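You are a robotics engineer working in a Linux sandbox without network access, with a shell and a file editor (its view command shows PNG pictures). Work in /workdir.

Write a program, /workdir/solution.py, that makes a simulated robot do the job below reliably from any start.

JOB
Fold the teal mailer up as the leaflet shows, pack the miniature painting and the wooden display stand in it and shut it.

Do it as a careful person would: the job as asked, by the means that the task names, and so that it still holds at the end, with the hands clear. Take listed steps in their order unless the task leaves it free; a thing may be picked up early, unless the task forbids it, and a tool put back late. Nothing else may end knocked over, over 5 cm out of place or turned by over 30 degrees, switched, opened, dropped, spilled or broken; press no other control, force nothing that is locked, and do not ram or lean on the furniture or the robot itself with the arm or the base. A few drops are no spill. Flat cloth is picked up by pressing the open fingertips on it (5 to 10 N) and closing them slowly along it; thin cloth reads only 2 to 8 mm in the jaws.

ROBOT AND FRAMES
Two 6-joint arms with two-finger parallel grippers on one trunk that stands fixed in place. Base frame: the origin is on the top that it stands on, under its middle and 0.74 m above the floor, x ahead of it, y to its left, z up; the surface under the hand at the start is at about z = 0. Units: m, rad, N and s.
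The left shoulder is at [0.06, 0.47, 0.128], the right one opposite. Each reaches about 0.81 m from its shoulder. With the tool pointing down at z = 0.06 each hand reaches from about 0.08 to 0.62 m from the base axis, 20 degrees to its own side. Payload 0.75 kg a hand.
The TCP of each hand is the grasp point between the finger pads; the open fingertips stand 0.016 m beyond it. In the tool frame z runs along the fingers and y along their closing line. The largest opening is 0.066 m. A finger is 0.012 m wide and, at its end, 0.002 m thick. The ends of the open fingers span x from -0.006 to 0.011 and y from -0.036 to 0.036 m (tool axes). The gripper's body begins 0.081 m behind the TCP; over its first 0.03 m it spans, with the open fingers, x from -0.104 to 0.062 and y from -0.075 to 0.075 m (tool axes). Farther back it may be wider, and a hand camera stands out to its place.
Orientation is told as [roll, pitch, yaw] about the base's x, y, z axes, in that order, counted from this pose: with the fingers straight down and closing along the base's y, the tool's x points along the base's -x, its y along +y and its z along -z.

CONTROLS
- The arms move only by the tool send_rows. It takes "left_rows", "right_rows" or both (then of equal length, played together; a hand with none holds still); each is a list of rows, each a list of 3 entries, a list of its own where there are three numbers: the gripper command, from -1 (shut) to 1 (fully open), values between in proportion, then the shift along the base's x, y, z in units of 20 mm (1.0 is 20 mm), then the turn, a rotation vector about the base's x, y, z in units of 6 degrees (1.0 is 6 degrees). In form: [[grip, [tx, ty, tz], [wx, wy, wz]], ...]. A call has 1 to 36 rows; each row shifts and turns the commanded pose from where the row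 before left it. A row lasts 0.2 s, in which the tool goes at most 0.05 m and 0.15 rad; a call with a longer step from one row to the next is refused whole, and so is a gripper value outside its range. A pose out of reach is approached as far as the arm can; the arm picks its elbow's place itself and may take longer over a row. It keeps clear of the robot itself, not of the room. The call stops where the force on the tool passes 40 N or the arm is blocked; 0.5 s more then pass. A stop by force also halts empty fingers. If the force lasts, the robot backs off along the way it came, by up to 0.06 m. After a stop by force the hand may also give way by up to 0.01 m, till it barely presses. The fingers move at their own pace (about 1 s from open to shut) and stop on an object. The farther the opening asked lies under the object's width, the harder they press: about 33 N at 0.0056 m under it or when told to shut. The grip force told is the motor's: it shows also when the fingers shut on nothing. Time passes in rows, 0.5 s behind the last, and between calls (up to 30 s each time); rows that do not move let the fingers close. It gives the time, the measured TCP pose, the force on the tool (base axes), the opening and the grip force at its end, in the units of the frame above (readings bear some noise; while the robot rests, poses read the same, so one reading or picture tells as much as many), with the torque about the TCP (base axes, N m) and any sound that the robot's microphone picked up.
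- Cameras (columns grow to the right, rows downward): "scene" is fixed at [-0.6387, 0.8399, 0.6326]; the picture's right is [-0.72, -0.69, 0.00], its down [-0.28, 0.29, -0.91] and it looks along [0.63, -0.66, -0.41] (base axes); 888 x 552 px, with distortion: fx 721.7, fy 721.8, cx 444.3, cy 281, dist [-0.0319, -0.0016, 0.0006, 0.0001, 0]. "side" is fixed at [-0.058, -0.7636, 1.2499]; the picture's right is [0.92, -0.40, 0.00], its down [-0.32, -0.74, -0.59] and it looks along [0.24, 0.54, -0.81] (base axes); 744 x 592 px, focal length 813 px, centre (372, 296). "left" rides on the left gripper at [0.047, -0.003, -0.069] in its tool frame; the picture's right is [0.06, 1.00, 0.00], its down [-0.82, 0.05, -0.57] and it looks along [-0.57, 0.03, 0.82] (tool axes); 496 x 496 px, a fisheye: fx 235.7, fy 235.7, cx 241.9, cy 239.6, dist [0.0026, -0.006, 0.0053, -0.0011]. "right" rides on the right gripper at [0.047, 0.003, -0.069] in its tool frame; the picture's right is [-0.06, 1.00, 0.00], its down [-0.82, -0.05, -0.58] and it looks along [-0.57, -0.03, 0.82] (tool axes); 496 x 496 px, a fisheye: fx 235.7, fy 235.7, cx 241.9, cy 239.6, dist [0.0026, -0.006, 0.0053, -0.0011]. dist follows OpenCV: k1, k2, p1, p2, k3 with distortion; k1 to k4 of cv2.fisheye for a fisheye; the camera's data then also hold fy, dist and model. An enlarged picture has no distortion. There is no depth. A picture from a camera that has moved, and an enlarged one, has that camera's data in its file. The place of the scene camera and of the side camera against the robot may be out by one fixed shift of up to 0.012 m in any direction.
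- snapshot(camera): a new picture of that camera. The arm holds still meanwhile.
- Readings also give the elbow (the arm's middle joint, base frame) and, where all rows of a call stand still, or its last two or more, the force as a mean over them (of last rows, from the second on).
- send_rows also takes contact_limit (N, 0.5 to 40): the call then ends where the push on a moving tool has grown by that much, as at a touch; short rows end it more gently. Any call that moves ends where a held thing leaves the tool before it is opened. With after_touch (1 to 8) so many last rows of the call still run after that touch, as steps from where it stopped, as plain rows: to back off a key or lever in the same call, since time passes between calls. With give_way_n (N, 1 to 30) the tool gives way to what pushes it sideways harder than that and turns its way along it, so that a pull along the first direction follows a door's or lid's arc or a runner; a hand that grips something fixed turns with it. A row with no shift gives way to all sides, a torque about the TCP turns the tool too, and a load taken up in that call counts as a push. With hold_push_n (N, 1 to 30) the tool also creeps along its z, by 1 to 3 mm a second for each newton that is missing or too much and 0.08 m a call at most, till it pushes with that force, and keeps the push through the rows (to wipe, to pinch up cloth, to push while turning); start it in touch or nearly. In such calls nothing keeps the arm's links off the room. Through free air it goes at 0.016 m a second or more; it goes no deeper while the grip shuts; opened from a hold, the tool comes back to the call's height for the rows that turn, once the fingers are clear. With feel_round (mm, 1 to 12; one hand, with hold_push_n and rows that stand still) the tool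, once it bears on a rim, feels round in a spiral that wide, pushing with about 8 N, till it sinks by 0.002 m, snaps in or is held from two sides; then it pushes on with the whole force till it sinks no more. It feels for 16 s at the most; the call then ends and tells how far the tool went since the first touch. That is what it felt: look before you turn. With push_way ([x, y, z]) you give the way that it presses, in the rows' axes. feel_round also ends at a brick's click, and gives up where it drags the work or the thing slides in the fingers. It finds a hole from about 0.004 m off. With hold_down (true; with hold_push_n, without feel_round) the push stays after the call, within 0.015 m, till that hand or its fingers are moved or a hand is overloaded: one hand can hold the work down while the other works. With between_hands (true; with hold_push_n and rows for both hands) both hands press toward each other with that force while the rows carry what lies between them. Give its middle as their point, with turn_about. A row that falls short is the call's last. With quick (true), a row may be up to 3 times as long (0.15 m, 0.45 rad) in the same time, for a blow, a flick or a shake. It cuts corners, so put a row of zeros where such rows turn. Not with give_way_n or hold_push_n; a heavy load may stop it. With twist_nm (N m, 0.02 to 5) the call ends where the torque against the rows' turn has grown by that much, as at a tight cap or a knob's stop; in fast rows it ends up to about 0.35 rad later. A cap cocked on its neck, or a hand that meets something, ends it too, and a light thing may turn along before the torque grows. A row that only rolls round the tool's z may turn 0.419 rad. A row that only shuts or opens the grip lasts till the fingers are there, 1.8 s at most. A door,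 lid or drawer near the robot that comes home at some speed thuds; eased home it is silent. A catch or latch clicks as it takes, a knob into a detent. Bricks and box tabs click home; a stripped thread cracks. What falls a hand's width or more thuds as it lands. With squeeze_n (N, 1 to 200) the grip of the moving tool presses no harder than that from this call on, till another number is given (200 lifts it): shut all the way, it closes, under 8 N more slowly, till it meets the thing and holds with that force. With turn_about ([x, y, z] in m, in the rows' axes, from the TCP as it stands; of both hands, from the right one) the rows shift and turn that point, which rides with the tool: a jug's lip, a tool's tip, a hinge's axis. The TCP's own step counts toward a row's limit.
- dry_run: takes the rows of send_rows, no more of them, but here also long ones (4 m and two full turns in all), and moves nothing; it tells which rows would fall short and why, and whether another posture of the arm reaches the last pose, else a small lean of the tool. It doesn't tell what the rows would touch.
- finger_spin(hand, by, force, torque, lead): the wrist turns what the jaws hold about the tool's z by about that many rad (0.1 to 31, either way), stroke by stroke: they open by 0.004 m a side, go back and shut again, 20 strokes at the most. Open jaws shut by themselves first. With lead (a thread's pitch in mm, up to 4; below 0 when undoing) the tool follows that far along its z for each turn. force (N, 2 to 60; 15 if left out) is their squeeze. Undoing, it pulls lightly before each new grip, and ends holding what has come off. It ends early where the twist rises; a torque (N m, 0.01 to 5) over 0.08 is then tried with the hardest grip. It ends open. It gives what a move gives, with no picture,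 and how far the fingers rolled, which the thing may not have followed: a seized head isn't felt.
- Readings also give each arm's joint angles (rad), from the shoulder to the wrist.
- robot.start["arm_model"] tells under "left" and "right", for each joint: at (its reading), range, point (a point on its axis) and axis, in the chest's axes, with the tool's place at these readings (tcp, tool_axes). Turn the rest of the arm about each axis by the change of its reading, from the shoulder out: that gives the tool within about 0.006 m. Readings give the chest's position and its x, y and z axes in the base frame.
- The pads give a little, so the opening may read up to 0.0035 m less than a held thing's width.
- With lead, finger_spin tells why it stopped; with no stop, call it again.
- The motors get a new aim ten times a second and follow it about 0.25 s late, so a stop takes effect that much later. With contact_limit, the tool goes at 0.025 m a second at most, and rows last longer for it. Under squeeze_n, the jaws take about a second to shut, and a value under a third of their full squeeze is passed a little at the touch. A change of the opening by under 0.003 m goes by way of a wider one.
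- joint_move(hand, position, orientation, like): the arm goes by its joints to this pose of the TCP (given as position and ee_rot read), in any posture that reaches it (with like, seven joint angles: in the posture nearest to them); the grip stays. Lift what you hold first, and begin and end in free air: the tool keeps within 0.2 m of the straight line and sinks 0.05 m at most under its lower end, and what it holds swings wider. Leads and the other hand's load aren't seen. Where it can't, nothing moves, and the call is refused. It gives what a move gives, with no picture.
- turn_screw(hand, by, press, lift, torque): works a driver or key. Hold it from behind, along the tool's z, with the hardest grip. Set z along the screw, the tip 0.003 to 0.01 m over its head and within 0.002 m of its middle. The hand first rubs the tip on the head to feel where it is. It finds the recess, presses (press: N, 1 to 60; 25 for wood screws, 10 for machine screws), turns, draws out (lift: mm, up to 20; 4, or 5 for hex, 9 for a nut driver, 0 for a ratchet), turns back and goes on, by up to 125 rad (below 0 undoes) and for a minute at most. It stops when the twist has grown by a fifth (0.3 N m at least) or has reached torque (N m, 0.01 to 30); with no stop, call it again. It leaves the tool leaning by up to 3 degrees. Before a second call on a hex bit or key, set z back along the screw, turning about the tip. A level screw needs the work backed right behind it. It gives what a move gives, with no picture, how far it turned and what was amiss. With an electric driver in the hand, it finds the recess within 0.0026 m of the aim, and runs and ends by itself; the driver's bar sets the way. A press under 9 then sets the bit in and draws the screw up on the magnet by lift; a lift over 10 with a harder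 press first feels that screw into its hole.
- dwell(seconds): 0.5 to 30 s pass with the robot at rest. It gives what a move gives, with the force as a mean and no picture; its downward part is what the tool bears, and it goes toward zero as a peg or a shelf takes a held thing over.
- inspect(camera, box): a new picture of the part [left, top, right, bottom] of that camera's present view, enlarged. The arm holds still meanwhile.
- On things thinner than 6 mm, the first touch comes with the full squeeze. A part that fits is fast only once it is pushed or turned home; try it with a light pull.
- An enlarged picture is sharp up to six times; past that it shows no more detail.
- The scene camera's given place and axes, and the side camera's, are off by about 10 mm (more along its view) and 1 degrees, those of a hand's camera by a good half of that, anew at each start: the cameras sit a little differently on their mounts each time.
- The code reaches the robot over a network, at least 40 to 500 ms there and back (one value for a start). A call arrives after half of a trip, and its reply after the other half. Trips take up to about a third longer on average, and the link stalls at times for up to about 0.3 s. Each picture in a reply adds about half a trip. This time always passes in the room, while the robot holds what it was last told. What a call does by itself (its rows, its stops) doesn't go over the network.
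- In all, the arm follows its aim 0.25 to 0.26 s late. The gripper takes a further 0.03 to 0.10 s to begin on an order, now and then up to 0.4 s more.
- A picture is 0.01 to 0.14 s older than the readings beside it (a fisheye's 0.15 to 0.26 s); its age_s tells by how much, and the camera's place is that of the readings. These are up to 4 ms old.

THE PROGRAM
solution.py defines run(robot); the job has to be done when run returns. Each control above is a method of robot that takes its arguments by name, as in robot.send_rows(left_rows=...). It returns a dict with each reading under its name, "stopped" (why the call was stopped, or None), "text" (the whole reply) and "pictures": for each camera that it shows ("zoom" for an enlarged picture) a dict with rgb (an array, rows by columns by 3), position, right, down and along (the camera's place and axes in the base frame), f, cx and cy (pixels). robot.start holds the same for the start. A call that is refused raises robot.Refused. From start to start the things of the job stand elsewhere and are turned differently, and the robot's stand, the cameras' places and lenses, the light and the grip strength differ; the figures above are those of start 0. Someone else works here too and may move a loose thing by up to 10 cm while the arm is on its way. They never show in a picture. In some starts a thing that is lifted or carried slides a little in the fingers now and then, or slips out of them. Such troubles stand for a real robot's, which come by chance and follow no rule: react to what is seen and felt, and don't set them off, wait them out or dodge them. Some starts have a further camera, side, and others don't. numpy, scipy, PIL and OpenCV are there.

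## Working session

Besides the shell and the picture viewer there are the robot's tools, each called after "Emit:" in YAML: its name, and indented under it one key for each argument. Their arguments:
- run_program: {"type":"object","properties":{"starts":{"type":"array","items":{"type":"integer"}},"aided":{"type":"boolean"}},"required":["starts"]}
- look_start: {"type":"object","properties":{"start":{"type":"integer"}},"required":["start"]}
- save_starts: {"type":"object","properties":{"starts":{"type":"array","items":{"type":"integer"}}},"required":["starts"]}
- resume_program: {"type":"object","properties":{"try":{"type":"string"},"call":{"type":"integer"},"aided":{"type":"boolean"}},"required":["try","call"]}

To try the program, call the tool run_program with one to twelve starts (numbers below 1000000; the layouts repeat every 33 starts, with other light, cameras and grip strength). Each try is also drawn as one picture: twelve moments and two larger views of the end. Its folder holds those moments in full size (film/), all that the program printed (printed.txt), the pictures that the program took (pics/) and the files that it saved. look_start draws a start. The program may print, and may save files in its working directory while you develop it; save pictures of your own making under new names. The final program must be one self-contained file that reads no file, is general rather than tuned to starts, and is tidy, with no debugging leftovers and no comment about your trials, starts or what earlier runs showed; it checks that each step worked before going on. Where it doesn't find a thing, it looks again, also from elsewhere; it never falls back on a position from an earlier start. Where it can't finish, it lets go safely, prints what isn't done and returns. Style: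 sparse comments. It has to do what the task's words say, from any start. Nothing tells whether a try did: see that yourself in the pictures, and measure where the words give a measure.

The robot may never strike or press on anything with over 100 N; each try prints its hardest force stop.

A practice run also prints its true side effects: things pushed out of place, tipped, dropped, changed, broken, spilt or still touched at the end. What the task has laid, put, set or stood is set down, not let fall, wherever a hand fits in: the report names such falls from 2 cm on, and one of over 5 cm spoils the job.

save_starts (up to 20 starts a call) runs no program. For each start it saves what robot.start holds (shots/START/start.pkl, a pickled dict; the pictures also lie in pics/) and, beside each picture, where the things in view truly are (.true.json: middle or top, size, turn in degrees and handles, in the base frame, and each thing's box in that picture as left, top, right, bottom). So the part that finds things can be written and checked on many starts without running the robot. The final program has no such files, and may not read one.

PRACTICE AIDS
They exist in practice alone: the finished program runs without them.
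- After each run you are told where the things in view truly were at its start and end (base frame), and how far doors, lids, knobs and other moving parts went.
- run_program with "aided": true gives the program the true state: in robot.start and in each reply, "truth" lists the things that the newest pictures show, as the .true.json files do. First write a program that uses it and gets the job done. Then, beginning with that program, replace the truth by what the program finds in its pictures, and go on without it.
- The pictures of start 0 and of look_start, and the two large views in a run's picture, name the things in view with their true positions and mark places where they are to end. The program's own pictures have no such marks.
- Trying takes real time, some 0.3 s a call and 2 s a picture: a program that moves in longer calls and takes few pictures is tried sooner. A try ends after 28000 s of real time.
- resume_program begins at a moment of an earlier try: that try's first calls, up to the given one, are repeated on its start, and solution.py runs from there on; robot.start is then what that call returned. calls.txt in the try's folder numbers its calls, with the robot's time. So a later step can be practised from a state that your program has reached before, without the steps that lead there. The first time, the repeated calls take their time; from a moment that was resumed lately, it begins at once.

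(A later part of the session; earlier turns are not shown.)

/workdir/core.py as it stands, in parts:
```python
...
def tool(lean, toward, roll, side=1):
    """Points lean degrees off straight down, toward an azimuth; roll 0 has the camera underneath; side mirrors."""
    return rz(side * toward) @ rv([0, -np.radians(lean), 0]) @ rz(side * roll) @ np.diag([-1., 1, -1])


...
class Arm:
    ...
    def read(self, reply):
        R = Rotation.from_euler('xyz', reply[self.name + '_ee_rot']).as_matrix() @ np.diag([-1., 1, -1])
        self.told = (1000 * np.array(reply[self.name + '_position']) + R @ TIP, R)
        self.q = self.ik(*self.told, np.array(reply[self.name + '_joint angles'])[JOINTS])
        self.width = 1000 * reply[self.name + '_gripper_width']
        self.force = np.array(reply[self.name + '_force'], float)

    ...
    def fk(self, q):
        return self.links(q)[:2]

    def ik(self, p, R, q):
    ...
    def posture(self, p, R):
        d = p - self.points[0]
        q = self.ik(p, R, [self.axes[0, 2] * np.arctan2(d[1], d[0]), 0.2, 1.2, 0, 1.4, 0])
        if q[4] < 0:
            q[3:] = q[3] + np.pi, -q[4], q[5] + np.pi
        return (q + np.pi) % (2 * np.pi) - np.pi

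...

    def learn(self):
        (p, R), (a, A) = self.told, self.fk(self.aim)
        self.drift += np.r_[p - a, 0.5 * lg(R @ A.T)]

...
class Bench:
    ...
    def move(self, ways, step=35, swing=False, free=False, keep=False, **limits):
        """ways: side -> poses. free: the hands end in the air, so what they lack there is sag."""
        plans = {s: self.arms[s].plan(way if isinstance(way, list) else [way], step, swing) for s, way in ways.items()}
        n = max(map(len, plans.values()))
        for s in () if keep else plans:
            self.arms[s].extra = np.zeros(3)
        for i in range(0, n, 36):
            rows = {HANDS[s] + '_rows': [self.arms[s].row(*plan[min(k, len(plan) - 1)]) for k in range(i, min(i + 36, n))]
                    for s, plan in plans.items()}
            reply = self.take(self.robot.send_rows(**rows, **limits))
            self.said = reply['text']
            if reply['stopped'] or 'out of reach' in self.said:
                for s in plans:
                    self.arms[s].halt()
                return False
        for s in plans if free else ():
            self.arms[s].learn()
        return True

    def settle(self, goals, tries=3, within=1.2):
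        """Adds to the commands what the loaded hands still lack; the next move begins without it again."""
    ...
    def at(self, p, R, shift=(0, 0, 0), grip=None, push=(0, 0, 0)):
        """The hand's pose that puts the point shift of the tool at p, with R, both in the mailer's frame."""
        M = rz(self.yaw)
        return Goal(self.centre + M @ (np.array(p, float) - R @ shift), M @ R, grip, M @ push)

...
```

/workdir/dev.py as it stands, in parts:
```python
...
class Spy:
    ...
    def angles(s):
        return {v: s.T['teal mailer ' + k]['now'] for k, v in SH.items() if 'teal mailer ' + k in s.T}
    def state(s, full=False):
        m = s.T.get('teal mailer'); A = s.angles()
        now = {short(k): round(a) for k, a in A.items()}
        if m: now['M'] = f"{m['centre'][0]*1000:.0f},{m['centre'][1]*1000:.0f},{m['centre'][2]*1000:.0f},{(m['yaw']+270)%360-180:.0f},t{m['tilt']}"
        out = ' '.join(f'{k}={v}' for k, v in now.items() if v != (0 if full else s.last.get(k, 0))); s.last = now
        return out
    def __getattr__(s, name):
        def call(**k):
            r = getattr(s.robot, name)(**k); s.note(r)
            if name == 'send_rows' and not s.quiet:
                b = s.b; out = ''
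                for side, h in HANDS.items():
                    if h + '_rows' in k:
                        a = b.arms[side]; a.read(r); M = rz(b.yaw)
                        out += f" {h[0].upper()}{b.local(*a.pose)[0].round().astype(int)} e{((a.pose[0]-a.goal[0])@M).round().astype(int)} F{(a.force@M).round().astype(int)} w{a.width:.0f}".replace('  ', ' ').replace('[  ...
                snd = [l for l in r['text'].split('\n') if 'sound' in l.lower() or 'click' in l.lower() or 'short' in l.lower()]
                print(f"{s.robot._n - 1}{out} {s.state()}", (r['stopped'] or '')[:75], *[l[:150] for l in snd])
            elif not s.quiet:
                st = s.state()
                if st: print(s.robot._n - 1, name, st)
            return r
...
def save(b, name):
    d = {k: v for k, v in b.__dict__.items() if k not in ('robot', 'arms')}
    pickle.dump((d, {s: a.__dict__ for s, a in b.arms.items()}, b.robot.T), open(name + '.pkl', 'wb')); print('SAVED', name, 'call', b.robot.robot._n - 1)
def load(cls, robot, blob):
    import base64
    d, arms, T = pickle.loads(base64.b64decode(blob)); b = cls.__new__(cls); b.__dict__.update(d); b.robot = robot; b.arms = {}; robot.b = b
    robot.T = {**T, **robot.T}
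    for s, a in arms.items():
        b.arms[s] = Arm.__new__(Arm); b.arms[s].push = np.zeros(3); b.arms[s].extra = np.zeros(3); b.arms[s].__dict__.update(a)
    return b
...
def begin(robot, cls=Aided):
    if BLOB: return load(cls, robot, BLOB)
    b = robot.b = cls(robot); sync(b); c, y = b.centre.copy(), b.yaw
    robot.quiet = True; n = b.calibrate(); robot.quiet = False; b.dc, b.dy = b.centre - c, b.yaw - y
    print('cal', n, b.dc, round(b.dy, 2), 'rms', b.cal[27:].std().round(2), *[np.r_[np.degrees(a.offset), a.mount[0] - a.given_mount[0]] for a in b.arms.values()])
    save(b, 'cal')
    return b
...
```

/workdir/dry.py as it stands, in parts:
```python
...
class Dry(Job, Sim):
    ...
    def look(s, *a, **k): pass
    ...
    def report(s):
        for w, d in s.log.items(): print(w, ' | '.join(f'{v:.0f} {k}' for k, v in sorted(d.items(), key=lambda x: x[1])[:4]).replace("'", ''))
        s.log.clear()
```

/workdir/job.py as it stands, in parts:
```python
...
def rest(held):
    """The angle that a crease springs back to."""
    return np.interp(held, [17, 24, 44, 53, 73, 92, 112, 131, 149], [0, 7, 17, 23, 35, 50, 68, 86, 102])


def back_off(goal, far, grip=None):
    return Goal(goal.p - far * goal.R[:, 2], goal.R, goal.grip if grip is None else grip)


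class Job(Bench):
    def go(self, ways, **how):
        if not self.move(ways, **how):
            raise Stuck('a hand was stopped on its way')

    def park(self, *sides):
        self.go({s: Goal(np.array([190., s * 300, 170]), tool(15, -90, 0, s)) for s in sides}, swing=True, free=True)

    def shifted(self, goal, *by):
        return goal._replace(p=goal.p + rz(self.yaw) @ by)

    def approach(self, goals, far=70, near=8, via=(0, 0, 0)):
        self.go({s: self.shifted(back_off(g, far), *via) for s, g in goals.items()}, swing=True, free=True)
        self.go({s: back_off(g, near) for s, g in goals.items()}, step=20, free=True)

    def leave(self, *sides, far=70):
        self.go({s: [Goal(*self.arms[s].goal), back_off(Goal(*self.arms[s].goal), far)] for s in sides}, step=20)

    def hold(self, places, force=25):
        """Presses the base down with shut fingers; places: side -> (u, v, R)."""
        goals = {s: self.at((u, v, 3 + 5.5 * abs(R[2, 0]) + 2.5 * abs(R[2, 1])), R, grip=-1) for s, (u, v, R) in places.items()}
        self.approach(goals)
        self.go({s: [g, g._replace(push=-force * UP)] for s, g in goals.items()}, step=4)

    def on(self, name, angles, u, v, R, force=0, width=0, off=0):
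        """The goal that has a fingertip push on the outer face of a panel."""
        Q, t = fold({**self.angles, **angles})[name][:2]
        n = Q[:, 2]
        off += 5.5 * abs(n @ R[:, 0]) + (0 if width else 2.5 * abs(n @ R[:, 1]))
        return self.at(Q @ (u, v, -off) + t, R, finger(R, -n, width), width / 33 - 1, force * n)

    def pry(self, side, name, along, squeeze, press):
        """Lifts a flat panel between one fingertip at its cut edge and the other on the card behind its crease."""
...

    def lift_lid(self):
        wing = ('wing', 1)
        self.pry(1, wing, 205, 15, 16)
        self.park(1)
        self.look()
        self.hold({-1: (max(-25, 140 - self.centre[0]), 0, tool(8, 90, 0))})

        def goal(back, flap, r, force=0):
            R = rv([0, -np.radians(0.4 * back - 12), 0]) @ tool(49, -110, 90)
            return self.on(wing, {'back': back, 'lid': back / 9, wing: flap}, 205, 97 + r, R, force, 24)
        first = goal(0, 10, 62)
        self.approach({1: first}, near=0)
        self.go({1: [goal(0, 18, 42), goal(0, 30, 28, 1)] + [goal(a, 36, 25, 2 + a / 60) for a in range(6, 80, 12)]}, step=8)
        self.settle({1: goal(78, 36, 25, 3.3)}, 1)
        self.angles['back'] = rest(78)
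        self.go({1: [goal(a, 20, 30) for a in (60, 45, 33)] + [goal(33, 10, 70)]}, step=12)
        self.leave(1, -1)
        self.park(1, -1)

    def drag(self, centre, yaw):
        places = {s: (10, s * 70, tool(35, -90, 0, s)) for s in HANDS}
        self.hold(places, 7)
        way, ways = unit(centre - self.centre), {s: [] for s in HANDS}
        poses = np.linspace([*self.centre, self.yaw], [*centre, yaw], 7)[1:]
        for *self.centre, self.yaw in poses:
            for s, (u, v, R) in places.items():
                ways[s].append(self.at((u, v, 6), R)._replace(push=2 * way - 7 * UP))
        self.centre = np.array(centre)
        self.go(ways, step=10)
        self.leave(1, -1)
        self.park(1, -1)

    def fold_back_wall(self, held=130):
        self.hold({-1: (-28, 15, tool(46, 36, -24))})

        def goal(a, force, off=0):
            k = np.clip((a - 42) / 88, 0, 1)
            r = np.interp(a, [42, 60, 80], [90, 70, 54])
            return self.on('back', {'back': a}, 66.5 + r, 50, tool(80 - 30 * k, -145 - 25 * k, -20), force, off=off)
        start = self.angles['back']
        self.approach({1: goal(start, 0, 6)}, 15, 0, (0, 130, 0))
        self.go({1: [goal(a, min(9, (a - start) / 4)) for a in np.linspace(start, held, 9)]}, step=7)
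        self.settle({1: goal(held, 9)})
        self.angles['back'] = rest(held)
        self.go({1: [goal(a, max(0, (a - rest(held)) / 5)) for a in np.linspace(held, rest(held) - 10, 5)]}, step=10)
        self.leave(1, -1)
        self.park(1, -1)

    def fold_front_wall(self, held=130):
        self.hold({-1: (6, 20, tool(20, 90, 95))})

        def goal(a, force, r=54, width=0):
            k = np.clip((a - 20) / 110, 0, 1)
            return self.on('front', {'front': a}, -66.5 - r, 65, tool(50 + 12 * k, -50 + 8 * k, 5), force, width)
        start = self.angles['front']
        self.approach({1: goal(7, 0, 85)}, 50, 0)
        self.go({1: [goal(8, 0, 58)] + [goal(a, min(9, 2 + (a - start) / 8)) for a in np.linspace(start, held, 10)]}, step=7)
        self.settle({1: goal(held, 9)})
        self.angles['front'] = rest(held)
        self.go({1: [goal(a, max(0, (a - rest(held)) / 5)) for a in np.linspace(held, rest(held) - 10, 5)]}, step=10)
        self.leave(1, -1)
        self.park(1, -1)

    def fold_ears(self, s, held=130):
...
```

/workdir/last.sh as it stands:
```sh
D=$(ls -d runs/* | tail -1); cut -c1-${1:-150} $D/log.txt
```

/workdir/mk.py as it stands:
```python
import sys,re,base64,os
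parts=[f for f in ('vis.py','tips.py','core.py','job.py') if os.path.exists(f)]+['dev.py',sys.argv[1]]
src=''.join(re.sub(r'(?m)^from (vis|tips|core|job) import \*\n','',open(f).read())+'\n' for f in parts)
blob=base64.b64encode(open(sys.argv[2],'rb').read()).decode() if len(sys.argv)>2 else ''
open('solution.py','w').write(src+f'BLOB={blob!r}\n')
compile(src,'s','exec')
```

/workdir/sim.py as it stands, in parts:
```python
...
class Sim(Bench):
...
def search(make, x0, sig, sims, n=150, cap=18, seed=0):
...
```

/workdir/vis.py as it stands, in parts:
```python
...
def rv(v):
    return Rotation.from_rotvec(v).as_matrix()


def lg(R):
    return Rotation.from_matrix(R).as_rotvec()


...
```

Emit:
resume_program:
  try: "020_start23"
  call: 20
  aided: true

```text
start 23: the program ran to its end; ended at 174 s after 52 calls; force stops 0; side effects: mailer is still touched; picture: runs/032_start23/film.png
truly, at the start (base frame, m): teal mailer middle [0.217, 0.042, 0.002], turned -84.0 degrees; miniature painting middle [0.35, 0.441, 0.008], turned 47.0 degrees; teal mailer inside top [0.221, 0.042, 0.003], turned -84.0 degrees; wooden display stand middle [0.066, -0.298, 0.008], turned -8.0 degrees; teal mailer right back ear middle [0.326, -0.083, 0.002], turned to 0.0 degrees (shut 90.0, open 0.0); teal mailer right lid wing middle [0.423, -0.059, 0.002], turned to 0.0 degrees (shut 90.0, open 0.0); teal mailer right outer wall middle [0.23, -0.098, 0.002], turned to 0.0 degrees (shut 90.0, open 0.0); teal mailer right wall top middle [0.233, -0.132, 0.002], turned to 0.0 degrees (shut 90.0, open 0.0); teal mailer back wall middle [0.314, 0.051, 0.002], turned to -0.0 degrees (shut 90.0, open 0.0); teal mailer right inner wall middle [0.237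, -0.166, 0.002], turned to 0.0 degrees (shut 90.0, open 0.0); orange colour block middle [0.338, -0.24, 0.008], turned -7.0 degrees; teal mailer lid middle [0.41, 0.06, 0.002], turned to -0.0 degrees (shut 90.0, open 0.0); teal mailer right front ear middle [0.133, -0.102, 0.002], turned to -0.0 degrees (shut 90.0, open 0.0); teal mailer left back ear middle [0.3, 0.185, 0.002], turned to 0.0 degrees (shut 90.0, open 0.0); teal mailer tuck flap middle [0.503, 0.069, 0.002], turned to -0.0 degrees (shut 90.0, open 0.0); teal mailer left outer wall middle [0.203, 0.181, 0.002], turned to 0.0 degrees (shut 90.0, open 0.0)
truly, at the end (base frame, m): teal mailer middle [0.159, 0.011, 0.002], turned -60.0 degrees; miniature painting middle [0.35, 0.441, 0.008], turned 47.0 degrees; teal mailer inside top [0.162, 0.013, 0.003], turned -60.0 degrees; wooden display stand middle [0.066, -0.298, 0.008], turned -8.0 degrees; teal mailer back wall middle [0.228, 0.051, 0.03], turned to 65.2 degrees (shut 90.0, open 0.0); teal mailer front wall middle [0.075, -0.037, 0.011], turned to 17.2 degrees (shut 90.0, open 0.0); teal mailer left outer wall middle [0.09, 0.133, 0.002], turned to 0.0 degrees (shut 90.0, open 0.0); teal mailer left front ear middle [0.009, 0.081, 0.011], turned to 0.2 degrees (shut 90.0, open 0.0); teal mailer left back ear middle [0.161, 0.168, 0.029], turned to -1.1 degrees (shut 90.0, open 0.0); teal mailer left wall top middle [0.072, 0.163, 0.002], turned to -0.0 degrees (shut 90.0, open 0.0); teal mailer right outer wall middle [0.228, -0.111, 0.002], turned to 0.1 degrees (shut 90.0, open 0.0); teal mailer left lid wing middle [0.21, 0.178, 0.116], turned to 19.2 degrees (shut 90.0, open 0.0); teal mailer lid middle [0.274, 0.077, 0.11], turned to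 -12.5 degrees (shut 90.0, open 0.0); teal mailer left inner wall middle [0.055, 0.193, 0.002], turned to -0.0 degrees (shut 90.0, open 0.0); teal mailer right back ear middle [0.295, -0.067, 0.029], turned to -1.1 degrees (shut 90.0, open 0.0); teal mailer right front ear middle [0.143, -0.153, 0.01], turned to -0.0 degrees (shut 90.0, open 0.0)
truly, parts that move: teal mailer right back ear turns from 90 (shut) to 0 (open) degrees: 0 at the start, -1.1 to 0 on the way, -1.1 at the end; teal mailer right lid wing turns from 90 (shut) to 0 (open) degrees: 0 at the start, 0 to 0.1 on the way, 0.1 at the end; teal mailer right outer wall turns from 90 (shut) to 0 (open) degrees: 0 at the start, 0 to 0.2 on the way, 0.1 at the end; teal mailer right wall top turns from 90 (shut) to 0 (open) degrees: 0 at the start, -0.1 to 0 on the way, -0.1 at the end; teal mailer back wall turns from 90 (shut) to 0 (open) degrees: -0 at the start, -0.1 to 134.4 on the way, 65.2 at the end; teal mailer right inner wall turns from 90 (shut) to 0 (open) degrees: 0 at the start, -0.1 to 0 on the way, -0.1 at the end; teal mailer lid turns from 90 (shut) to 0 (open) degrees: -0 at the start, -32.4 to 2.7 on the way, -12.5 at the end; teal mailer right front ear turns from 90 (shut) to 0 (open) degrees: -0 at the start, -0 to -0 on the way, -0 at the end
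```

```bash
cd /workdir; sh last.sh 170
```

```text
1 L[-1 258 170] e[0 -1 0] F[0 0 -2] w66 R[-62 -338 171] e[1 0 1] F[2 2 2] w66 M=217,42,2,6,t0 
2 L[204 125 51] e[-1 0 -1] F[-3 2 0] w66  
3 L[207 124 11] e[2 1 1] F[1 0 2] w66  
4 L[204 123 3] e[-1 0 1] F[0 1 19] w66  
5 L[204 122 3] e[-1 -1 1] F[-2 3 14] w61 M=217,43,2,6,t0 
6 L[204 122 4] e[-1 0 0] F[-5 5 20] w61 lw=3 
7 L[204 122 5] e[-1 0 0] F[-5 5 18] w60 lw=4 
8 L[205 116 23] e[0 2 -2] F[-4 7 18] w50 lw=45 M=217,41,2,6,t0 
9 L[206 117 28] e[1 4 2] F[-2 5 10] w64 lw=17 M=218,40,2,5,t0 
10 L[205 113 74] e[0 -1 -2] F[6 -7 -1] w66 M=217,38,2,5,t0 
11 L[-1 257 170] e[1 -2 0] F[1 -2 2] w66  
12 R[-29 -11 71] e[-4 -1 -2] F[-2 -5 0] w0  
13 R[-23 -1 12] e[2 0 1] F[1 1 2] w0  
14 R[-25 0 3] e[0 0 0] F[0 0 30] w0  
15 L[229 203 59] e[-2 2 -2] F[-5 1 1] w24  
16 L[204 149 20] e[0 -2 1] F[2 0 2] w24  
17 L[68 113 147] e[1 0 0] F[6 -3 -1] w25 B=81 Lid=3 lw=36 
18 L[173 160 95] e[1 1 -1] F[4 -2 -2] w24 B=34 Lid=1 lw=19 
19 L[190 210 141] e[1 1 -1] F[1 -1 -2] w24 R[-24 -10 72] e[1 0 -1] F[0 0 -3] w0  
20 L[-4 262 170] e[2 0 0] F[1 -1 1] w24 R[-56 -335 170] e[0 0 0] F[2 3 1] w0  
SAVED lid call 20
21 L[10 112 64] e[0 2 0] F[0 -1 2] w0 R[10 -111 64] e[0 -1 0] F[-3 -3 1] w0  
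22 L[9 74 12] e[-1 -1 0] F[-1 2 1] w0 R[9 -74 12] e[-1 1 0] F[-2 -4 1] w0  
23 L[10 69 6] e[0 -1 0] F[-1 7 13] w0 R[11 -70 6] e[1 0 0] F[-2 -5 9] w0  
24 L[8 69 7] e[-2 -1 1] F[-5 7 14] w0 R[10 -71 6] e[0 -1 0] F[0 4 4] w0 B=30 M=237,4,2,3,t0 
25 L[10 109 62] e[0 -1 -1] F[2 -3 -2] w0 R[11 -109 64] e[1 2 1] F[3 2 -1] w0  
26 L[-50 299 170] e[0 -1 0] F[1 -2 1] w0 R[-48 -298 172] e[2 2 2] F[2 1 1] w0  
SAVED drag call 26
27 L[-103 71 53] e[-2 1 0] F[0 3 0] w66  
28 L[-98 69 11] e[2 -1 0] F[0 -1 2] w66  
29 L[-97 71 3] e[2 1 0] F[2 -1 21] w66  
30 L[-99 70 2] e[0 0 0] F[-1 1 22] w61 B=29 M=236,4,2,3,t0 
31 L[-99 70 3] e[-2 0 -1] F[-2 3 34] w61 F=2 
32 L[-99 70 3] e[-1 0 -1] F[-3 3 30] w60  
33 L[-90 70 25] e[-1 0 0] F[-2 5 29] w60 F=44 
34 L[-92 69 27] e[-2 -1 2] F[-2 3 6] w65 F=17 M=237,4,2,3,t0 
35 L[-90 69 74] e[-1 -1 -2] F[2 -4 -1] w66 M=238,4,2,3,t0 
36 L[-33 296 170] e[0 -2 0] F[2 -2 1] w66  
SAVED pry call 36
37 R[-71 -16 54] e[-2 -1 -2] F[0 -4 2] w0  
38 R[-31 11 13] e[1 -1 0] F[1 -4 2] w0 Lid=-1 
39 R[-28 16 6] e[0 1 -2] F[0 0 25] w0  
40 L[162 190 41] e[-1 1 4] F[-9 4 10] w0  
41 L[174 65 40] e[22 15 6] F[-3 10 14] w0  
42 L[30 38 39] e[-3 -12 -5] F[14 -4 8] w0 B=134 Lid=-32 T=1 lw=18 M=232,-2,2,1,t0 
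43 L[27 40 40] e[-7 -10 -4] F[15 -11 5] w0 M=230,-1,2,1,t0 
44 L[25 44 41] e[-8 -6 -3] F[12 -12 4] w0 lbe=-1 rbe=-1 M=230,0,2,2,t0 
45 L[24 47 42] e[-10 -3 -2] F[10 -9 2] w0 M=229,0,2,2,t0 
46 L[69 36 44] e[-18 -14 -12] F[-5 4 1] w0 B=85 Lid=-13 
47 L[126 63 70] e[-20 -16 -11] F[-6 4 0] w0 R[-71 -12 57] e[-2 2 1] F[1 5 -2] w0 B=68 
48 L[-55 282 160] e[-21 -15 -10] F[2 -2 1] w0 R[-63 -302 172] e[1 0 2] F[3 2 1] w0 Lid=-12 M=159,11,2,30,t0 
SAVED back call 48
49 R[4 -3 69] e[-2 1 -1] F[-2 -3 0] w0  
50 R[5 17 11] e[-1 0 -1] F[-3 -3 1] w0  
51 R[8 20 3] e[2 0 -1] F[0 -3 28] w0  
52 L[-18 82 93] e[159 -12 55] F[4 3 -1] w0 B=65 lw=19  left hand out of reach, approached as far as the arm can: row 14 (row 14: the arm would meet the robot's body; shor
    ~~~~~~~~~~~~~^^^^^^^^^^^^^^^^^^^^^^^^^^^^
  File "solution.py", line 561, in approach
    self.go({s: self.shifted(back_off(g, far), *via) for s, g in goals.items()}, swing=True, free=True)
    ~~~~~~~^^^^^^^^^^^^^^^^^^^^^^^^^^^^^^^^^^^^^^^^^^^^^^^^^^^^^^^^^^^^^^^^^^^^^^^^^^^^^^^^^^^^^^^^^^^^
  File "solution.py", line 552, in go
    raise Stuck('a hand was stopped on its way')
<run_path>.Stuck: a hand was stopped on its way
```

View /workdir/runs/032_start23/film.png

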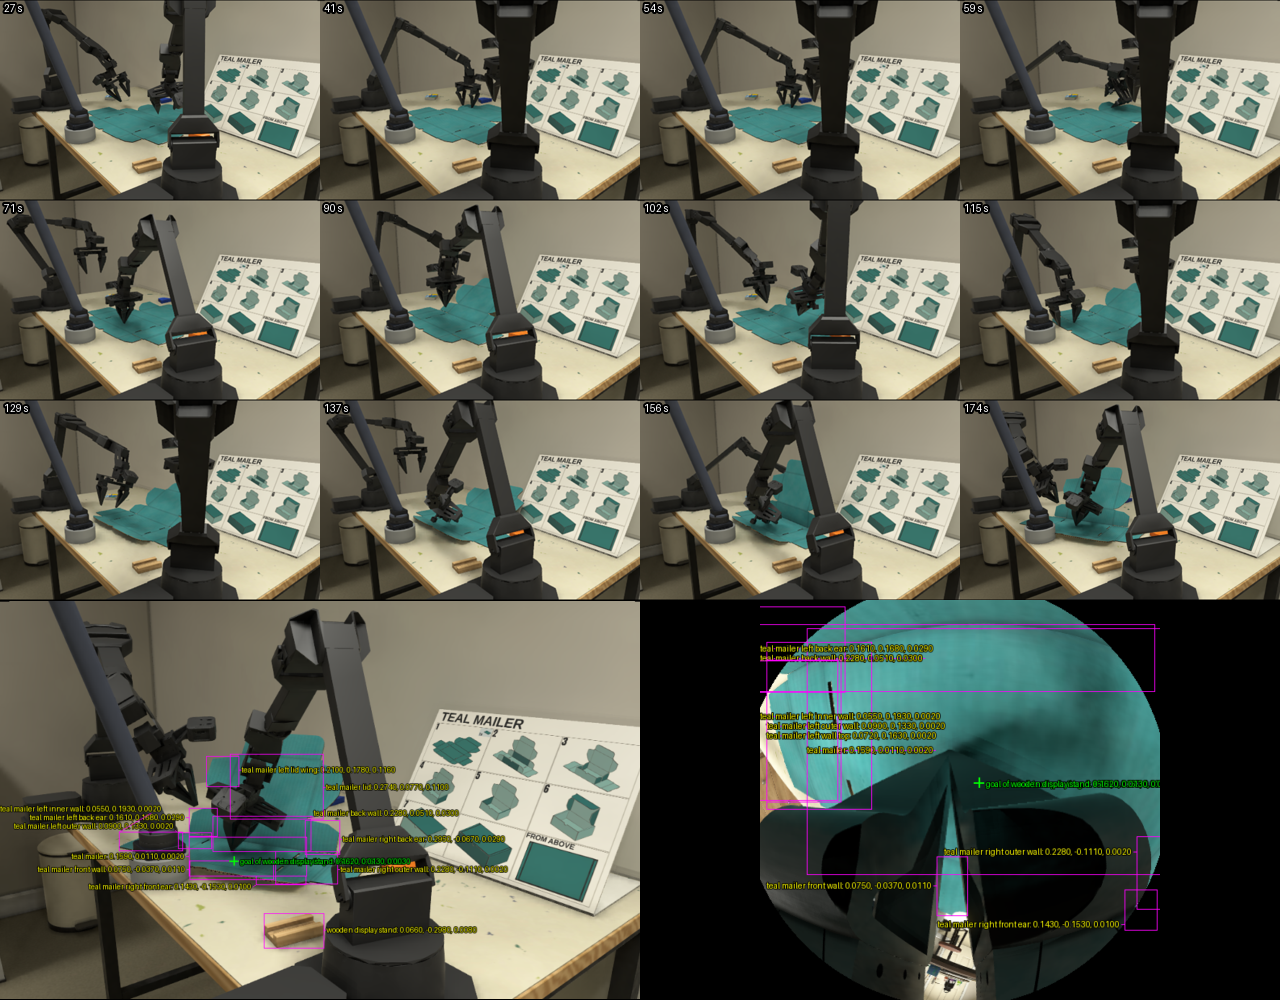

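```bash
cd /workdir; cat > d3.py <<'E'
from dry import *
P=pickle.load(open('poses.pkl','rb'))
S=[Dry(*p) for p in P]; wing=('wing',1); res=[]
for lean,tow,a0,k in itertools.product((42,49),(-120,-110),(-12,-22),(0.35,0.45,0.55)):
    M=[]
    for s in S:
        a=s.arms[1]; q=None; m=9
        for back in (0,25,50,75,105):
            R = rv([0, -np.radians(a0+k * back), 0]) @ tool(lean, tow, 90)
            g=s.on(wing, {'back': back, 'lid': back / 15, wing: 36}, 205, 97 + 25, R, 0, 24)
            q=a.posture(g.p,g.R) if q is None else a.ik(g.p,g.R,q)
            m=min(m,(q-a.range[:,0]).min(),(a.range[:,1]-q).min(),q[2]-.3,q[4]-.12)
        M.append(np.degrees(m))
    res.append((round(min(M)),round(np.median(M)),lean,tow,a0,k))
print(*sorted(res)[::-1][:8],sep='\n')
def Lf(s,hx,hv,hl,ht,hr,pl,pt,a0,k):
    hu=max(-45,hx-s.centre[0]); RH=tool(hl,ht-s.yaw,hr); H=s.at((hu,hv,4),RH); F=[]
    for a in (0,60,102):
        A={'back':a,'lid':a/15,('wing',1):36}; R=rv([0,-np.radians(a0+a*k/100),0])@tool(pl,pt,90)
        F.append(({-1:(H,0),1:(s.on(wing,A,205,122,R,0,24),24)},A,{1:{('wing',1):('tip','fin')}}))
    return F
S=[Sim(*p) for p in [(140,33,7),(147,-36,-5),(196,-67,21),(172,101,12),(174,28,30),(205,65,-14)]]
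search(Lf,[125,0,20,90,90,45,-115,-15,42],[8,15,8,15,20,0,0,0,0],S,50)
search(Lf,[125,0,20,90,0,45,-115,-15,42],[8,15,8,15,20,0,0,0,0],S,50)
E
python3 d3.py | cut -c1-220
```

```text
(18, 27, 42, -120, -12, 0.35)
(18, 26, 42, -120, -12, 0.45)
(18, 23, 42, -110, -12, 0.35)
(16, 25, 42, -120, -12, 0.55)
(16, 23, 42, -110, -22, 0.35)
(16, 22, 42, -110, -22, 0.45)
(16, 20, 49, -120, -12, 0.45)
(15, 21, 49, -120, -12, 0.35)Traceback (most recent call last):
  File "/workdir/d3.py", line 23, in <module>
    search(Lf,[125,0,20,90,90,45,-115,-15,42],[8,15,8,15,20,0,0,0,0],S,50)
    ~~~~~~^^^^^^^^^^^^^^^^^^^^^^^^^^^^^^^^^^^^^^^^^^^^^^^^^^^^^^^^^^^^^^^^
  File "/workdir/sim.py", line 75, in search
    best = (*score(x0), x0)
             ~~~~~^^^^
  File "/workdir/sim.py", line 73, in score
    W = sorted(sum((s.worst(make(s, *x)) for s in sims), []))
               ~~~^^^^^^^^^^^^^^^^^^^^^^^^^^^^^^^^^^^^^^^^^^
  File "/workdir/sim.py", line 73, in <genexpr>
    W = sorted(sum((s.worst(make(s, *x)) for s in sims), []))
                            ~~~~^^^^^^^
  File "/workdir/d3.py", line 20, in Lf
    F.append(({-1:(H,0),1:(s.on(wing,A,205,122,R,0,24),24)},A,{1:{('wing',1):('tip','fin')}}))
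                           ^^^^
AttributeError: 'Sim' object has no attribute 'on'
```

```bash
cd /workdir; sed -i 's/^S=\[Sim(/S=[Dry(/; 3,16d' d3.py; sed -i '2a wing=("wing",1)' d3.py; sed -i 's/F.append(({-1:(H,0),1:(s.on(wing,A,205,122,R,0,24),24)}/F.append(({-1:(H,0),1:(s.on(wing,A,205,122,R,0,24),24)}/' d3.py; head -5 d3.py; python3 d3.py | cut -c1-220
```

```text
from dry import *
P=pickle.load(open('poses.pkl','rb'))
wing=("wing",1)
    hu=max(-45,hx-s.centre[0]); RH=tool(hl,ht-s.yaw,hr); H=s.at((hu,hv,4),RH); F=[]
    for a in (0,60,102):  File "/workdir/d3.py", line 4
    hu=max(-45,hx-s.centre[0]); RH=tool(hl,ht-s.yaw,hr); H=s.at((hu,hv,4),RH); F=[]
IndentationError: unexpected indent
```

```bash
cd /workdir; sed -i '3a def Lf(s,hx,hv,hl,ht,hr,pl,pt,a0,k):' d3.py; python3 d3.py | cut -c1-220
```

```text
[  96.  -21.   23.   72.   26.   45. -115.  -15.   42.] -3329
-13 R rail pole@0 | -5 R rail pole@0 | 2 R rail lid@2 | 4 R rail pole@0 | 7 R rail lid@2 | 8 R rail pole@0 | 10 L fin-1 lid@2
[  94.    1.   32.   73.    0.   45. -115.  -15.   42.] -4443
-16 R rail pole@0 | -2 R rail pole@0 | -1 R rail pole@0 | -1 R rail pole@0 | 2 R rail lid@2 | 5 R joint@0 | 5 R rail lid@2
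```

```bash
cd /workdir; python3 - <<'E'
s=open('job.py').read()
a=s.index("    def lift_lid(self):"); b=s.index("    def drag(")
s=s[:a]+'''    def swing_lid(self, held):
        """Takes the left wing between the fingers and swings the lid and the back wall up by it."""
        wing, start = ('wing', 1), self.angles.get('back', 0)

        def goal(back, flap, r, force=0):
            R = rv([0, np.radians(12 - 0.43 * back), 0]) @ tool(46, -115, 90)
            return self.on(wing, {'back': back, wing: flap}, 205, 97 + r, R, force, 24)
        self.approach({1: goal(start, 10, 62)}, near=0)
        self.go({1: [goal(start, 18, 42), goal(start, 30, 28, 1)]
                 + [goal(a, 36, 25, 2 + a / 60) for a in np.linspace(start + 5, held + 2, 8)]}, step=8)
        self.angles['back'] = end = rest(held) - 7
        self.go({1: [goal(a, 20, 30) for a in np.linspace(held, end, 4)] + [goal(end, 10, 70)]}, step=12)
        self.leave(1)

    def lift_lid(self):
        self.pry(1, ('wing', 1), 205, 15, 16)
        self.park(1)
        self.look()
        self.hold({-1: (max(-25, 140 - self.centre[0]), 0, tool(8, 90, 0))})
        self.swing_lid(76)
        self.leave(-1)
        self.park(1, -1)

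'''+s[b:]
a=s.index("    def fold_back_wall("); b=s.index("    def fold_front_wall(")
s=s[:a]+'''    def fold_back_wall(self, held=132):
        self.hold({-1: (-28, 15, tool(46, 36, -24))})
        self.swing_lid(104)

        def goal(a, force, off=0):
            k = np.clip((a - 50) / 80, 0, 1)
            r = np.interp(a, [50, 70], [66, 52])
            return self.on('back', {'back': a}, 66.5 + r, 50, tool(72 - 22 * k, -145 - 25 * k, -20), force, off=off)
        start = self.angles['back']
        self.approach({1: goal(start, 0, 8)}, 15, 0, (0, 150, 0))
        self.go({1: [goal(a, min(9, (a - start) / 4)) for a in np.linspace(start, held, 9)]}, step=7)
        self.settle({1: goal(held, 9)})
        self.angles['back'] = rest(held)
        self.go({1: [goal(a, max(0, (a - rest(held)) / 5)) for a in np.linspace(held, 55, 6)]}, step=10)
        self.go({1: self.shifted(goal(55, 0, 8), 0, 200, 0)}, step=20)
        self.leave(-1)
        self.park(1, -1)

'''+s[b:]
open('job.py','w').write(s)
s=open('core.py').read()
s=s.replace("""        self.drift += np.r_[p - a, 0.5 * lg(R @ A.T)]""","""        if np.linalg.norm(p - a) < 12:
            self.drift += np.r_[p - a, 0.5 * lg(R @ A.T)]""")
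open('core.py','w').write(s)
E
cat > d2.py <<'E'
from dry import *
s=Dry(217,42,6); s.checking=False
s.park(1,-1); s.lift_lid(); s.drag(np.array([240,0,0.]),0);s.checking=True; s.pry(1, 'front', 70, 20, 28); s.park(1); s.fold_back_wall(); s.report(); print(s.rows*.2)
E
python3 d2.py | cut -c1-200
cat > t14.py <<'E'
def main(robot):
    b = begin(robot)
    b.fold_back_wall(); b.look(); save(b, 'back')
    b.fold_front_wall(); b.look(); save(b, 'front')
    b.fold_ears(1); b.look(); b.fold_ears(-1); b.look(); save(b, 'ears')
E
python3 mk.py t14.py runs/032_start23/pry.pkl; sed -n '55,60p' runs/032_start23/calls.txt | cut -c1-100
```

```text
pry:58 9 L rail pole
pry:59 9 L rail pole
fold_back_wall:106 2 R fish front
swing_lid:76 2 R fish front
swing_lid:77 2 R fish front
swing_lid:80 2 R fish front
swing_lid:81 2 R fish front
fold_back_wall:114 -7 L dummy (wing, 1) | -2 L dummy lid | 2 R fish front | 4 L dummy tuck
fold_back_wall:115 -34 L wrist lid | -34 L wrist tuck | -27 L wrist (wing, 1) | -24 L arm tuck
fold_back_wall:118 -21 L dummy lid | -19 L dummy tuck | -15 L dummy (wing, 1) | 2 R fish front
fold_back_wall:119 2 R fish front | 10 L fish table
fold_back_wall:120 2 R fish front | 10 L fish table
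125.60000000000001
55 129.1 s send_rows
56 131.3 s send_rows
57 135.8 s send_rows
58 137.2 s send_rows
59 139.7 s send_rows
60 143.7 s send_rows
```

```bash
cd /workdir; python3 - <<'E'
s=open('dev.py').read()
s=s.replace("""    d = {k: v for k, v in b.__dict__.items() if k not in ('robot', 'arms')}
""","""    d = {k: v for k, v in b.__dict__.items() if k not in ('robot', 'arms')}; d['n0'] = getattr(b, 'n0', 0) + b.robot.robot._n - 1
""").replace("""print('SAVED', name, 'call', b.robot.robot._n - 1)""","""print('SAVED', name, 'call', d['n0'])""")
s=s.replace("    robot.T = {**T, **robot.T}\n","    robot.T = {**T, **robot.T}; b.n0 = N0\n")
open('dev.py','w').write(s)
s=open('mk.py').read()
s=s.replace("f'BLOB={blob!r}\\n'","f'BLOB={blob!r}\\nN0={sys.argv[3] if blob else 0}\\n'")
open('mk.py','w').write(s)
E
cat > d3.py <<'E'
from dry import *
wing=("wing",1)
def Lf(s,hu,hv,hl,ht,hr,pl,pt,a0,k,fr):
    RH=tool(hl,ht,hr); H=s.at((max(hu,-60),hv,4),RH); F=[]
    for a in (30,90,130):
        A={'back':a,'lid':5,('wing',1):36,'front':fr}; R=rv([0,-np.radians(a0+a*k/100),0])@tool(pl,pt,90)
        F.append(({-1:(H,0),1:(s.on(wing,A,205,122,R,0,24),24)},A,{1:{('wing',1):('tip','fin')}}))
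    return F
S=[Dry(250,0,0)]
for r in (-90,-30,30,90):
  search(Lf,[-55,0,46,45,r,45,-115,-10,50,0],[8,15,6,15,20,5,8,8,8,0],S,120)
E
python3 d3.py | cut -c1-220
```

```text
[ -60.  -19.   48.   23.  -94.   47. -110.   -0.   49.    0.] -272
9 R rail lid@2 | 9 R rail tuck@2 | 9 R wrist pole@0 | 15 L tip+1 lid@2 | 17 R fin-1 table@0 | 19 R rail (wing, -1)@2 | 20 L tip-1 tuck@2
[ -52.   11.   45.   42.  -28.   42. -114.    1.   51.    0.] -1119
-6 R dummy lid@2 | -5 R brk tuck@2 | 16 L tip+1 lid@2 | 17 R fin-1 table@0 | 21 L fin-1 tuck@2 | 22 R fish pole@0 | 22 R rail (wing, -1)@2
[ -55.   28.   50.   34.   58.   48. -111.  -10.   62.    0.] -616
3 R rail pole@0 | 5 R rail lid@2 | 5 R rail tuck@2 | 14 R fin+1 table@0 | 15 L tip+1 lid@2 | 18 R dummy other@2 | 25 L fin-1 tuck@2
[ -64.   45.   45.   39.   91.   39. -111.   -1.   54.    0.] -833
1 R rail lid@2 | 1 R rail tuck@2 | 4 R dummy pole@0 | 15 L rail other@2 | 15 L tip+1 lid@2 | 18 R rail other@2 | 19 R fin+1 table@0
```

```bash
cd /workdir; python3 - <<'E'
s=open('job.py').read()
a=s.index("    def fold_back_wall("); b=s.index("    def fold_front_wall(")
s=s[:a]+'''    def fold_back_wall(self, held=132):
        self.hold({-1: (-46, -19, tool(48, 23, -94))}, 28)
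        self.swing_lid(held)
        self.leave(-1)
        self.park(1, -1)

'''+s[b:]
s=s.replace("R = rv([0, np.radians(12 - 0.43 * back), 0]) @ tool(46, -115, 90)","R = rv([0, np.radians(6 - 0.47 * back), 0]) @ tool(46, -112, 90)")
s=s.replace("self.angles['back'] = end = rest(held) - 7","self.look(); self.angles['back'] = end = rest(held) - 7")
s=s.replace("self.look(); self.angles","self.angles")
open('job.py','w').write(s)
E
cat > t14.py <<'E'
def main(robot):
    b = begin(robot)
    b.fold_back_wall(); b.look(); save(b, 'back')
    b.pry(1, 'front', 70, 20, 28); b.park(1); b.look(); save(b, 'pry')
    b.fold_front_wall(); b.look(); save(b, 'front')
    b.fold_ears(1); b.look(); b.fold_ears(-1); b.look(); save(b, 'ears')
E
python3 mk.py t14.py runs/032_start23/drag.pkl 46
```

```text
(no output)
```

Emit:
resume_program:
  try: "032_start23"
  call: 46
  aided: true

```text
start 23: the program ran to its end; ended at 171 s after 26 calls; force stops 2, the hardest at 50 N; side effects: none; picture: runs/033_start23/film.png
truly, at the start (base frame, m): teal mailer middle [0.217, 0.042, 0.002], turned -84.0 degrees; miniature painting middle [0.35, 0.441, 0.008], turned 47.0 degrees; teal mailer inside top [0.221, 0.042, 0.003], turned -84.0 degrees; wooden display stand middle [0.066, -0.298, 0.008], turned -8.0 degrees; teal mailer right back ear middle [0.326, -0.083, 0.002], turned to 0.0 degrees (shut 90.0, open 0.0); teal mailer right lid wing middle [0.423, -0.059, 0.002], turned to 0.0 degrees (shut 90.0, open 0.0); teal mailer right outer wall middle [0.23, -0.098, 0.002], turned to 0.0 degrees (shut 90.0, open 0.0); teal mailer right wall top middle [0.233, -0.132, 0.002], turned to 0.0 degrees (shut 90.0, open 0.0); teal mailer back wall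 middle [0.314, 0.051, 0.002], turned to -0.0 degrees (shut 90.0, open 0.0); teal mailer right inner wall middle [0.237, -0.166, 0.002], turned to 0.0 degrees (shut 90.0, open 0.0); orange colour block middle [0.338, -0.24, 0.008], turned -7.0 degrees; teal mailer lid middle [0.41, 0.06, 0.002], turned to -0.0 degrees (shut 90.0, open 0.0); teal mailer right front ear middle [0.133, -0.102, 0.002], turned to -0.0 degrees (shut 90.0, open 0.0); teal mailer left back ear middle [0.3, 0.185, 0.002], turned to 0.0 degrees (shut 90.0, open 0.0); teal mailer tuck flap middle [0.503, 0.069, 0.002], turned to -0.0 degrees (shut 90.0, open 0.0); teal mailer left outer wall middle [0.203, 0.181, 0.002], turned to 0.0 degrees (shut 90.0, open 0.0)
truly, at the end (base frame, m): teal mailer middle [0.218, 0.038, 0.002], turned -86.0 degrees; miniature painting middle [0.35, 0.441, 0.008], turned 47.0 degrees; teal mailer inside top [0.222, 0.038, 0.003], turned -86.0 degrees; wooden display stand middle [0.066, -0.298, 0.008], turned -8.0 degrees; teal mailer back wall middle [0.316, 0.045, 0.002], turned to -0.0 degrees (shut 90.0, open 0.0); teal mailer front wall middle [0.12, 0.03, 0.002], turned to 0.1 degrees (shut 90.0, open 0.0); teal mailer left front ear middle [0.111, 0.165, 0.002], turned to 0.1 degrees (shut 90.0, open 0.0); teal mailer left outer wall middle [0.207, 0.177, 0.002], turned to 0.0 degrees (shut 90.0, open 0.0); teal mailer left back ear middle [0.304, 0.179, 0.002], turned to 0.2 degrees (shut 90.0, open 0.0); teal mailer right outer wall middle [0.229, -0.102, 0.002], turned to 0.0 degrees (shut 90.0, open 0.0); teal mailer left wall top middle [0.204, 0.212, 0.002], turned to -0.0 degrees (shut 90.0, open 0.0); teal mailer right back ear middle [0.325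, -0.089, 0.002], turned to 0.0 degrees (shut 90.0, open 0.0); teal mailer right front ear middle [0.132, -0.104, 0.002], turned to 0.0 degrees (shut 90.0, open 0.0); teal mailer left inner wall middle [0.202, 0.246, 0.002], turned to -0.0 degrees (shut 90.0, open 0.0); teal mailer right wall top middle [0.231, -0.137, 0.002], turned to 0.0 degrees (shut 90.0, open 0.0); teal mailer lid middle [0.412, 0.052, 0.002], turned to 0.0 degrees (shut 90.0, open 0.0)
truly, parts that move: teal mailer right back ear turns from 90 (shut) to 0 (open) degrees: 0 at the start, 0 to 0 on the way, 0 at the end; teal mailer right lid wing turns from 90 (shut) to 0 (open) degrees: 0 at the start, 0 to 0.1 on the way, 0.1 at the end; teal mailer right outer wall turns from 90 (shut) to 0 (open) degrees: 0 at the start, 0 to 0 on the way, 0 at the end; teal mailer right wall top turns from 90 (shut) to 0 (open) degrees: 0 at the start, 0 to 0 on the way, 0 at the end; teal mailer back wall turns from 90 (shut) to 0 (open) degrees: -0 at the start, -0 to -0 on the way, -0 at the end; teal mailer right inner wall turns from 90 (shut) to 0 (open) degrees: 0 at the start, 0 to 0 on the way, -0 at the end; teal mailer lid turns from 90 (shut) to 0 (open) degrees: -0 at the start, -0 to -0 on the way, 0 at the end; teal mailer right front ear turns from 90 (shut) to 0 (open) degrees: -0 at the start, -0 to -0 on the way, 0 at the end
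```

```bash
cd /workdir; sh last.sh 170
```

```text
1 R[-90 -24 88] e[4 15 36] F[1 -3 2] w0 Lid=1 lw=4 M=218,38,2,4,t0 
2 R[-46 -7 46] e[5 15 36] F[0 -4 1] w0 Lid=0 
3 R[-44 -18 14] e[2 1 9] F[0 1 2] w0  
4 L[224 241 183] e[33 43 47] F[-4 1 0] w24  
5 L[210 195 131] e[31 44 46] F[0 1 2] w24  
6 L[7 150 167] e[23 38 45] F[4 -2 0] w24  
7 L[-25 150 135] e[22 38 41] F[4 -3 -1] w24  
8 L[107 199 193] e[31 40 48] F[4 -2 -2] w24  
9 L[99 247 245] e[33 41 49] F[0 0 -2] w24  
10 R[-89 -22 88] e[5 17 36] F[0 5 -1] w0  
11 L[-8 341 212] e[26 44 42] F[1 -1 -2] w24 R[-55 -286 209] e[8 16 39] F[1 2 1] w0  
SAVED back call 57
12 L[-76 107 100] e[25 37 47] F[0 1 1] w66  
13 L[-73 112 54] e[26 42 44] F[0 0 2] w66  
14 L[-74 119 37] e[25 49 34] F[0 -1 1] w66  
15 L[-74 121 35] e[25 51 32] F[0 1 1] w46  
16 L[-68 126 30] e[23 56 26] F[-1 2 1] w46  
17 L[-68 126 30] e[22 56 25] F[-2 3 0] w43  
18 L[-54 124 48] e[30 54 28] F[-3 3 1] w43  
19 L[-54 115 60] e[30 45 40] F[0 0 -4] w66  
20 L[-58 111 118] e[27 41 48] F[2 -2 -1] w66  
21 L[15 306 214] e[27 44 44] F[3 -1 1] w66  
SAVED pry call 67
22 R[10 14 106] e[4 18 36] F[-3 -5 -1] w0  
23 R[11 32 48] e[5 15 36] F[-3 -4 1] w0  
24 R[5 21 7] e[-1 1 3] F[-1 -1 0] w0  
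25 L[-148 136 81] e[28 41 43] F[0 -1 2] w0  
26 L[-149 136 81] e[2 71 75] F[1 -1 3] w0   left hand out of reach, approached as far as the arm can: row 1 (row 1: joint 6 at its end (1 is at the shoulder); short by 0.
    ~~~~~~~~~~~~~^^^^^^^^^^^^^^^^^^^^^^^^^^^^
  File "solution.py", line 563, in approach
    self.go({s: back_off(g, near) for s, g in goals.items()}, step=20, free=True)
    ~~~~~~~^^^^^^^^^^^^^^^^^^^^^^^^^^^^^^^^^^^^^^^^^^^^^^^^^^^^^^^^^^^^^^^^^^^^^^
  File "solution.py", line 553, in go
    raise Stuck('a hand was stopped on its way')
<run_path>.Stuck: a hand was stopped on its way
```

```bash
cd /workdir; for r in 032 033; do echo $r; wc -l runs/${r}_start23/calls.txt; awk 'NR<4 || (NR>18 && NR<27) || (NR>43&&NR<50)' runs/${r}_start23/calls.txt | cut -c1-90 | tr '\n' ';'; echo; done; head -c 600 runs/033_start23/printed.txt
```

```text
032
72 runs/032_start23/calls.txt
1 1.9 s send_rows;2 3.0 s dwell;3 3.1 s snapshot;19 27.7 s snapshot;20 28.0 s snapshot;21 34.6 s send_rows;22 38.3 s send_rows;23 39.5 s send_rows;24 41.0 s send_rows;25 46.6 s send_rows;26 47.6 s send_rows;44 100.0 s send_rows;45 101.9 s send_rows;46 103.9 s send_rows;47 106.5 s send_rows;48 107.7 s send_rows;49 109.4 s send_rows;
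033
72 runs/033_start23/calls.txt
1 1.9 s send_rows;2 3.0 s dwell;3 3.1 s snapshot;19 27.7 s snapshot;20 28.0 s snapshot;21 34.6 s send_rows;22 38.2 s send_rows;23 39.5 s send_rows;24 40.9 s send_rows;25 46.5 s send_rows;26 47.5 s send_rows;44 97.4 s send_rows;45 99.2 s send_rows;46 101.3 s send_rows;47 108.2 s send_rows;48 109.6 s send_rows;49 111.9 s send_rows;
```

```bash
cd /workdir; paste <(sed -n 21,46p runs/032_start23/calls.txt | awk '{print $1,$2}') <(sed -n 21,46p runs/033_start23/calls.txt | awk '{print $2}') | awk '{printf "%s:%.1f ", $1, $3-$2}'; echo; ls runs/033_start23 runs/033_start23/film
```

```text
21:0.0 22:-0.1 23:0.0 24:-0.1 25:-0.1 26:-0.1 27:-0.7 28:-2.1 29:-2.1 30:-2.2 31:-2.2 32:-2.2 33:-2.2 34:-2.3 35:-2.1 36:-2.0 37:-2.6 38:-2.8 39:-2.7 40:-2.8 41:-2.7 42:-2.8 43:-2.6 44:-2.6 45:-2.7 46:-2.6 
runs/033_start23:
back.pkl
calls.txt
film
film.png
log.txt
printed.txt
pry.pkl
solution.py

runs/033_start23/film:
00_27s.png
01_41s.png
02_53s.png
03_58s.png
04_72s.png
05_87s.png
06_97s.png
07_115s.png
08_132s.png
09_141s.png
10_158s.png
11_171s.png
```

```bash
cd /workdir; python3 - <<'E'
s=open('core.py').read()
s=s.replace("""    def learn(self):
        (p, R), (a, A) = self.told, self.fk(self.aim)
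        if np.linalg.norm(p - a) < 12:""","""    def learn(self, most):
        (p, R), (a, A) = self.told, self.fk(self.aim)
        if np.linalg.norm(p - a) < most:""").replace("self.arms[s].learn()","self.arms[s].learn(np.inf if swing else 8)")
open('core.py','w').write(s)
s=open('dev.py').read()
s=s.replace("if name == 'send_rows' and not s.quiet:","if name == 'send_rows' and (not s.quiet or r['stopped'] or 'out of reach' in r['text']):")
s=s.replace("print('SAVED', name, 'call', d['n0'])","print('SAVED', name, 'call', d['n0'], b.robot.state(True))")
open('dev.py','w').write(s)
E
cat > t14.py <<'E'
def main(robot):
    b = begin(robot); robot.quiet = True
    b.park(1, -1); b.lift_lid(); b.look(); save(b, 'lid')
    b.drag(np.array([243, 0, 0.]), 0); b.look(); save(b, 'drag'); robot.quiet = False
    b.fold_back_wall(); b.look(); save(b, 'back'); robot.quiet = True
    b.pry(1, 'front', 70, 20, 28); b.park(1); b.look(); save(b, 'pry'); robot.quiet = False
    b.fold_front_wall(); b.look(); save(b, 'front')
    b.fold_ears(1); b.look(); b.fold_ears(-1); b.look(); save(b, 'ears')
E
cat > d2.py <<'E'
from dry import *
s=Dry(240,0,0); s.checking=True; s.angles={'back':80,('wing',1):19}; s.checking=False; s.park(1,-1); s.checking=True
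s.pry(1, 'front', 70, 20, 28); s.park(1); s.fold_front_wall(); s.report(); print(s.rows*.2)
for p in [tool(50,-50,5),tool(62,-42,5)]: 
    g=s.on('front',{'front':7},-66.5-85,65,p); print(np.degrees(s.arms[1].posture(*back_off(g,50)[:2])), np.degrees(s.arms[1].posture(*g[:2])))
E
python3 d2.py | cut -c1-200; python3 mk.py t14.py runs/020_start23/cal.pkl 20; grep -n -i "joint 6" runs/033_start23/*.txt | cut -c1-100
```

```text
pry:58 9 L rail pole
pry:59 9 L rail pole
pry:63 -2 L wrist (wing, 1) | -2 L wrist lid | 5 L arm lid | 9 L arm tuck
pry:65 -2 L wrist (wing, 1) | -2 L wrist lid | 5 L arm lid | 9 L arm tuck
pry:66 11 L wrist tuck | 12 L wrist lid
fold_front_wall:112 10 R fish lid | 11 R fish back
fold_front_wall:118 6 L rail pole | 10 R fish lid | 11 R fish back
fold_front_wall:119 4 L rail pole | 10 R fish lid | 10 L fish (frontear, 1) | 11 R fish back
fold_front_wall:122 10 R fish lid | 11 R fish back
fold_front_wall:123 10 R fish lid | 11 R fish back
45.800000000000004
[111.8   6.1 137.2 -82.   42.9 134.3] [105.1  14.7 133.8 -93.4  39.  142. ]
[120.   17.1 134.4 -85.8  60.  152.4] [111.8  23.  131.7 -95.1  56.3 156.1]
runs/033_start23/log.txt:28:26 L[-149 136 81] e[2 71 75] F[1 -1 3] w0   left hand out of reach, appr
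```

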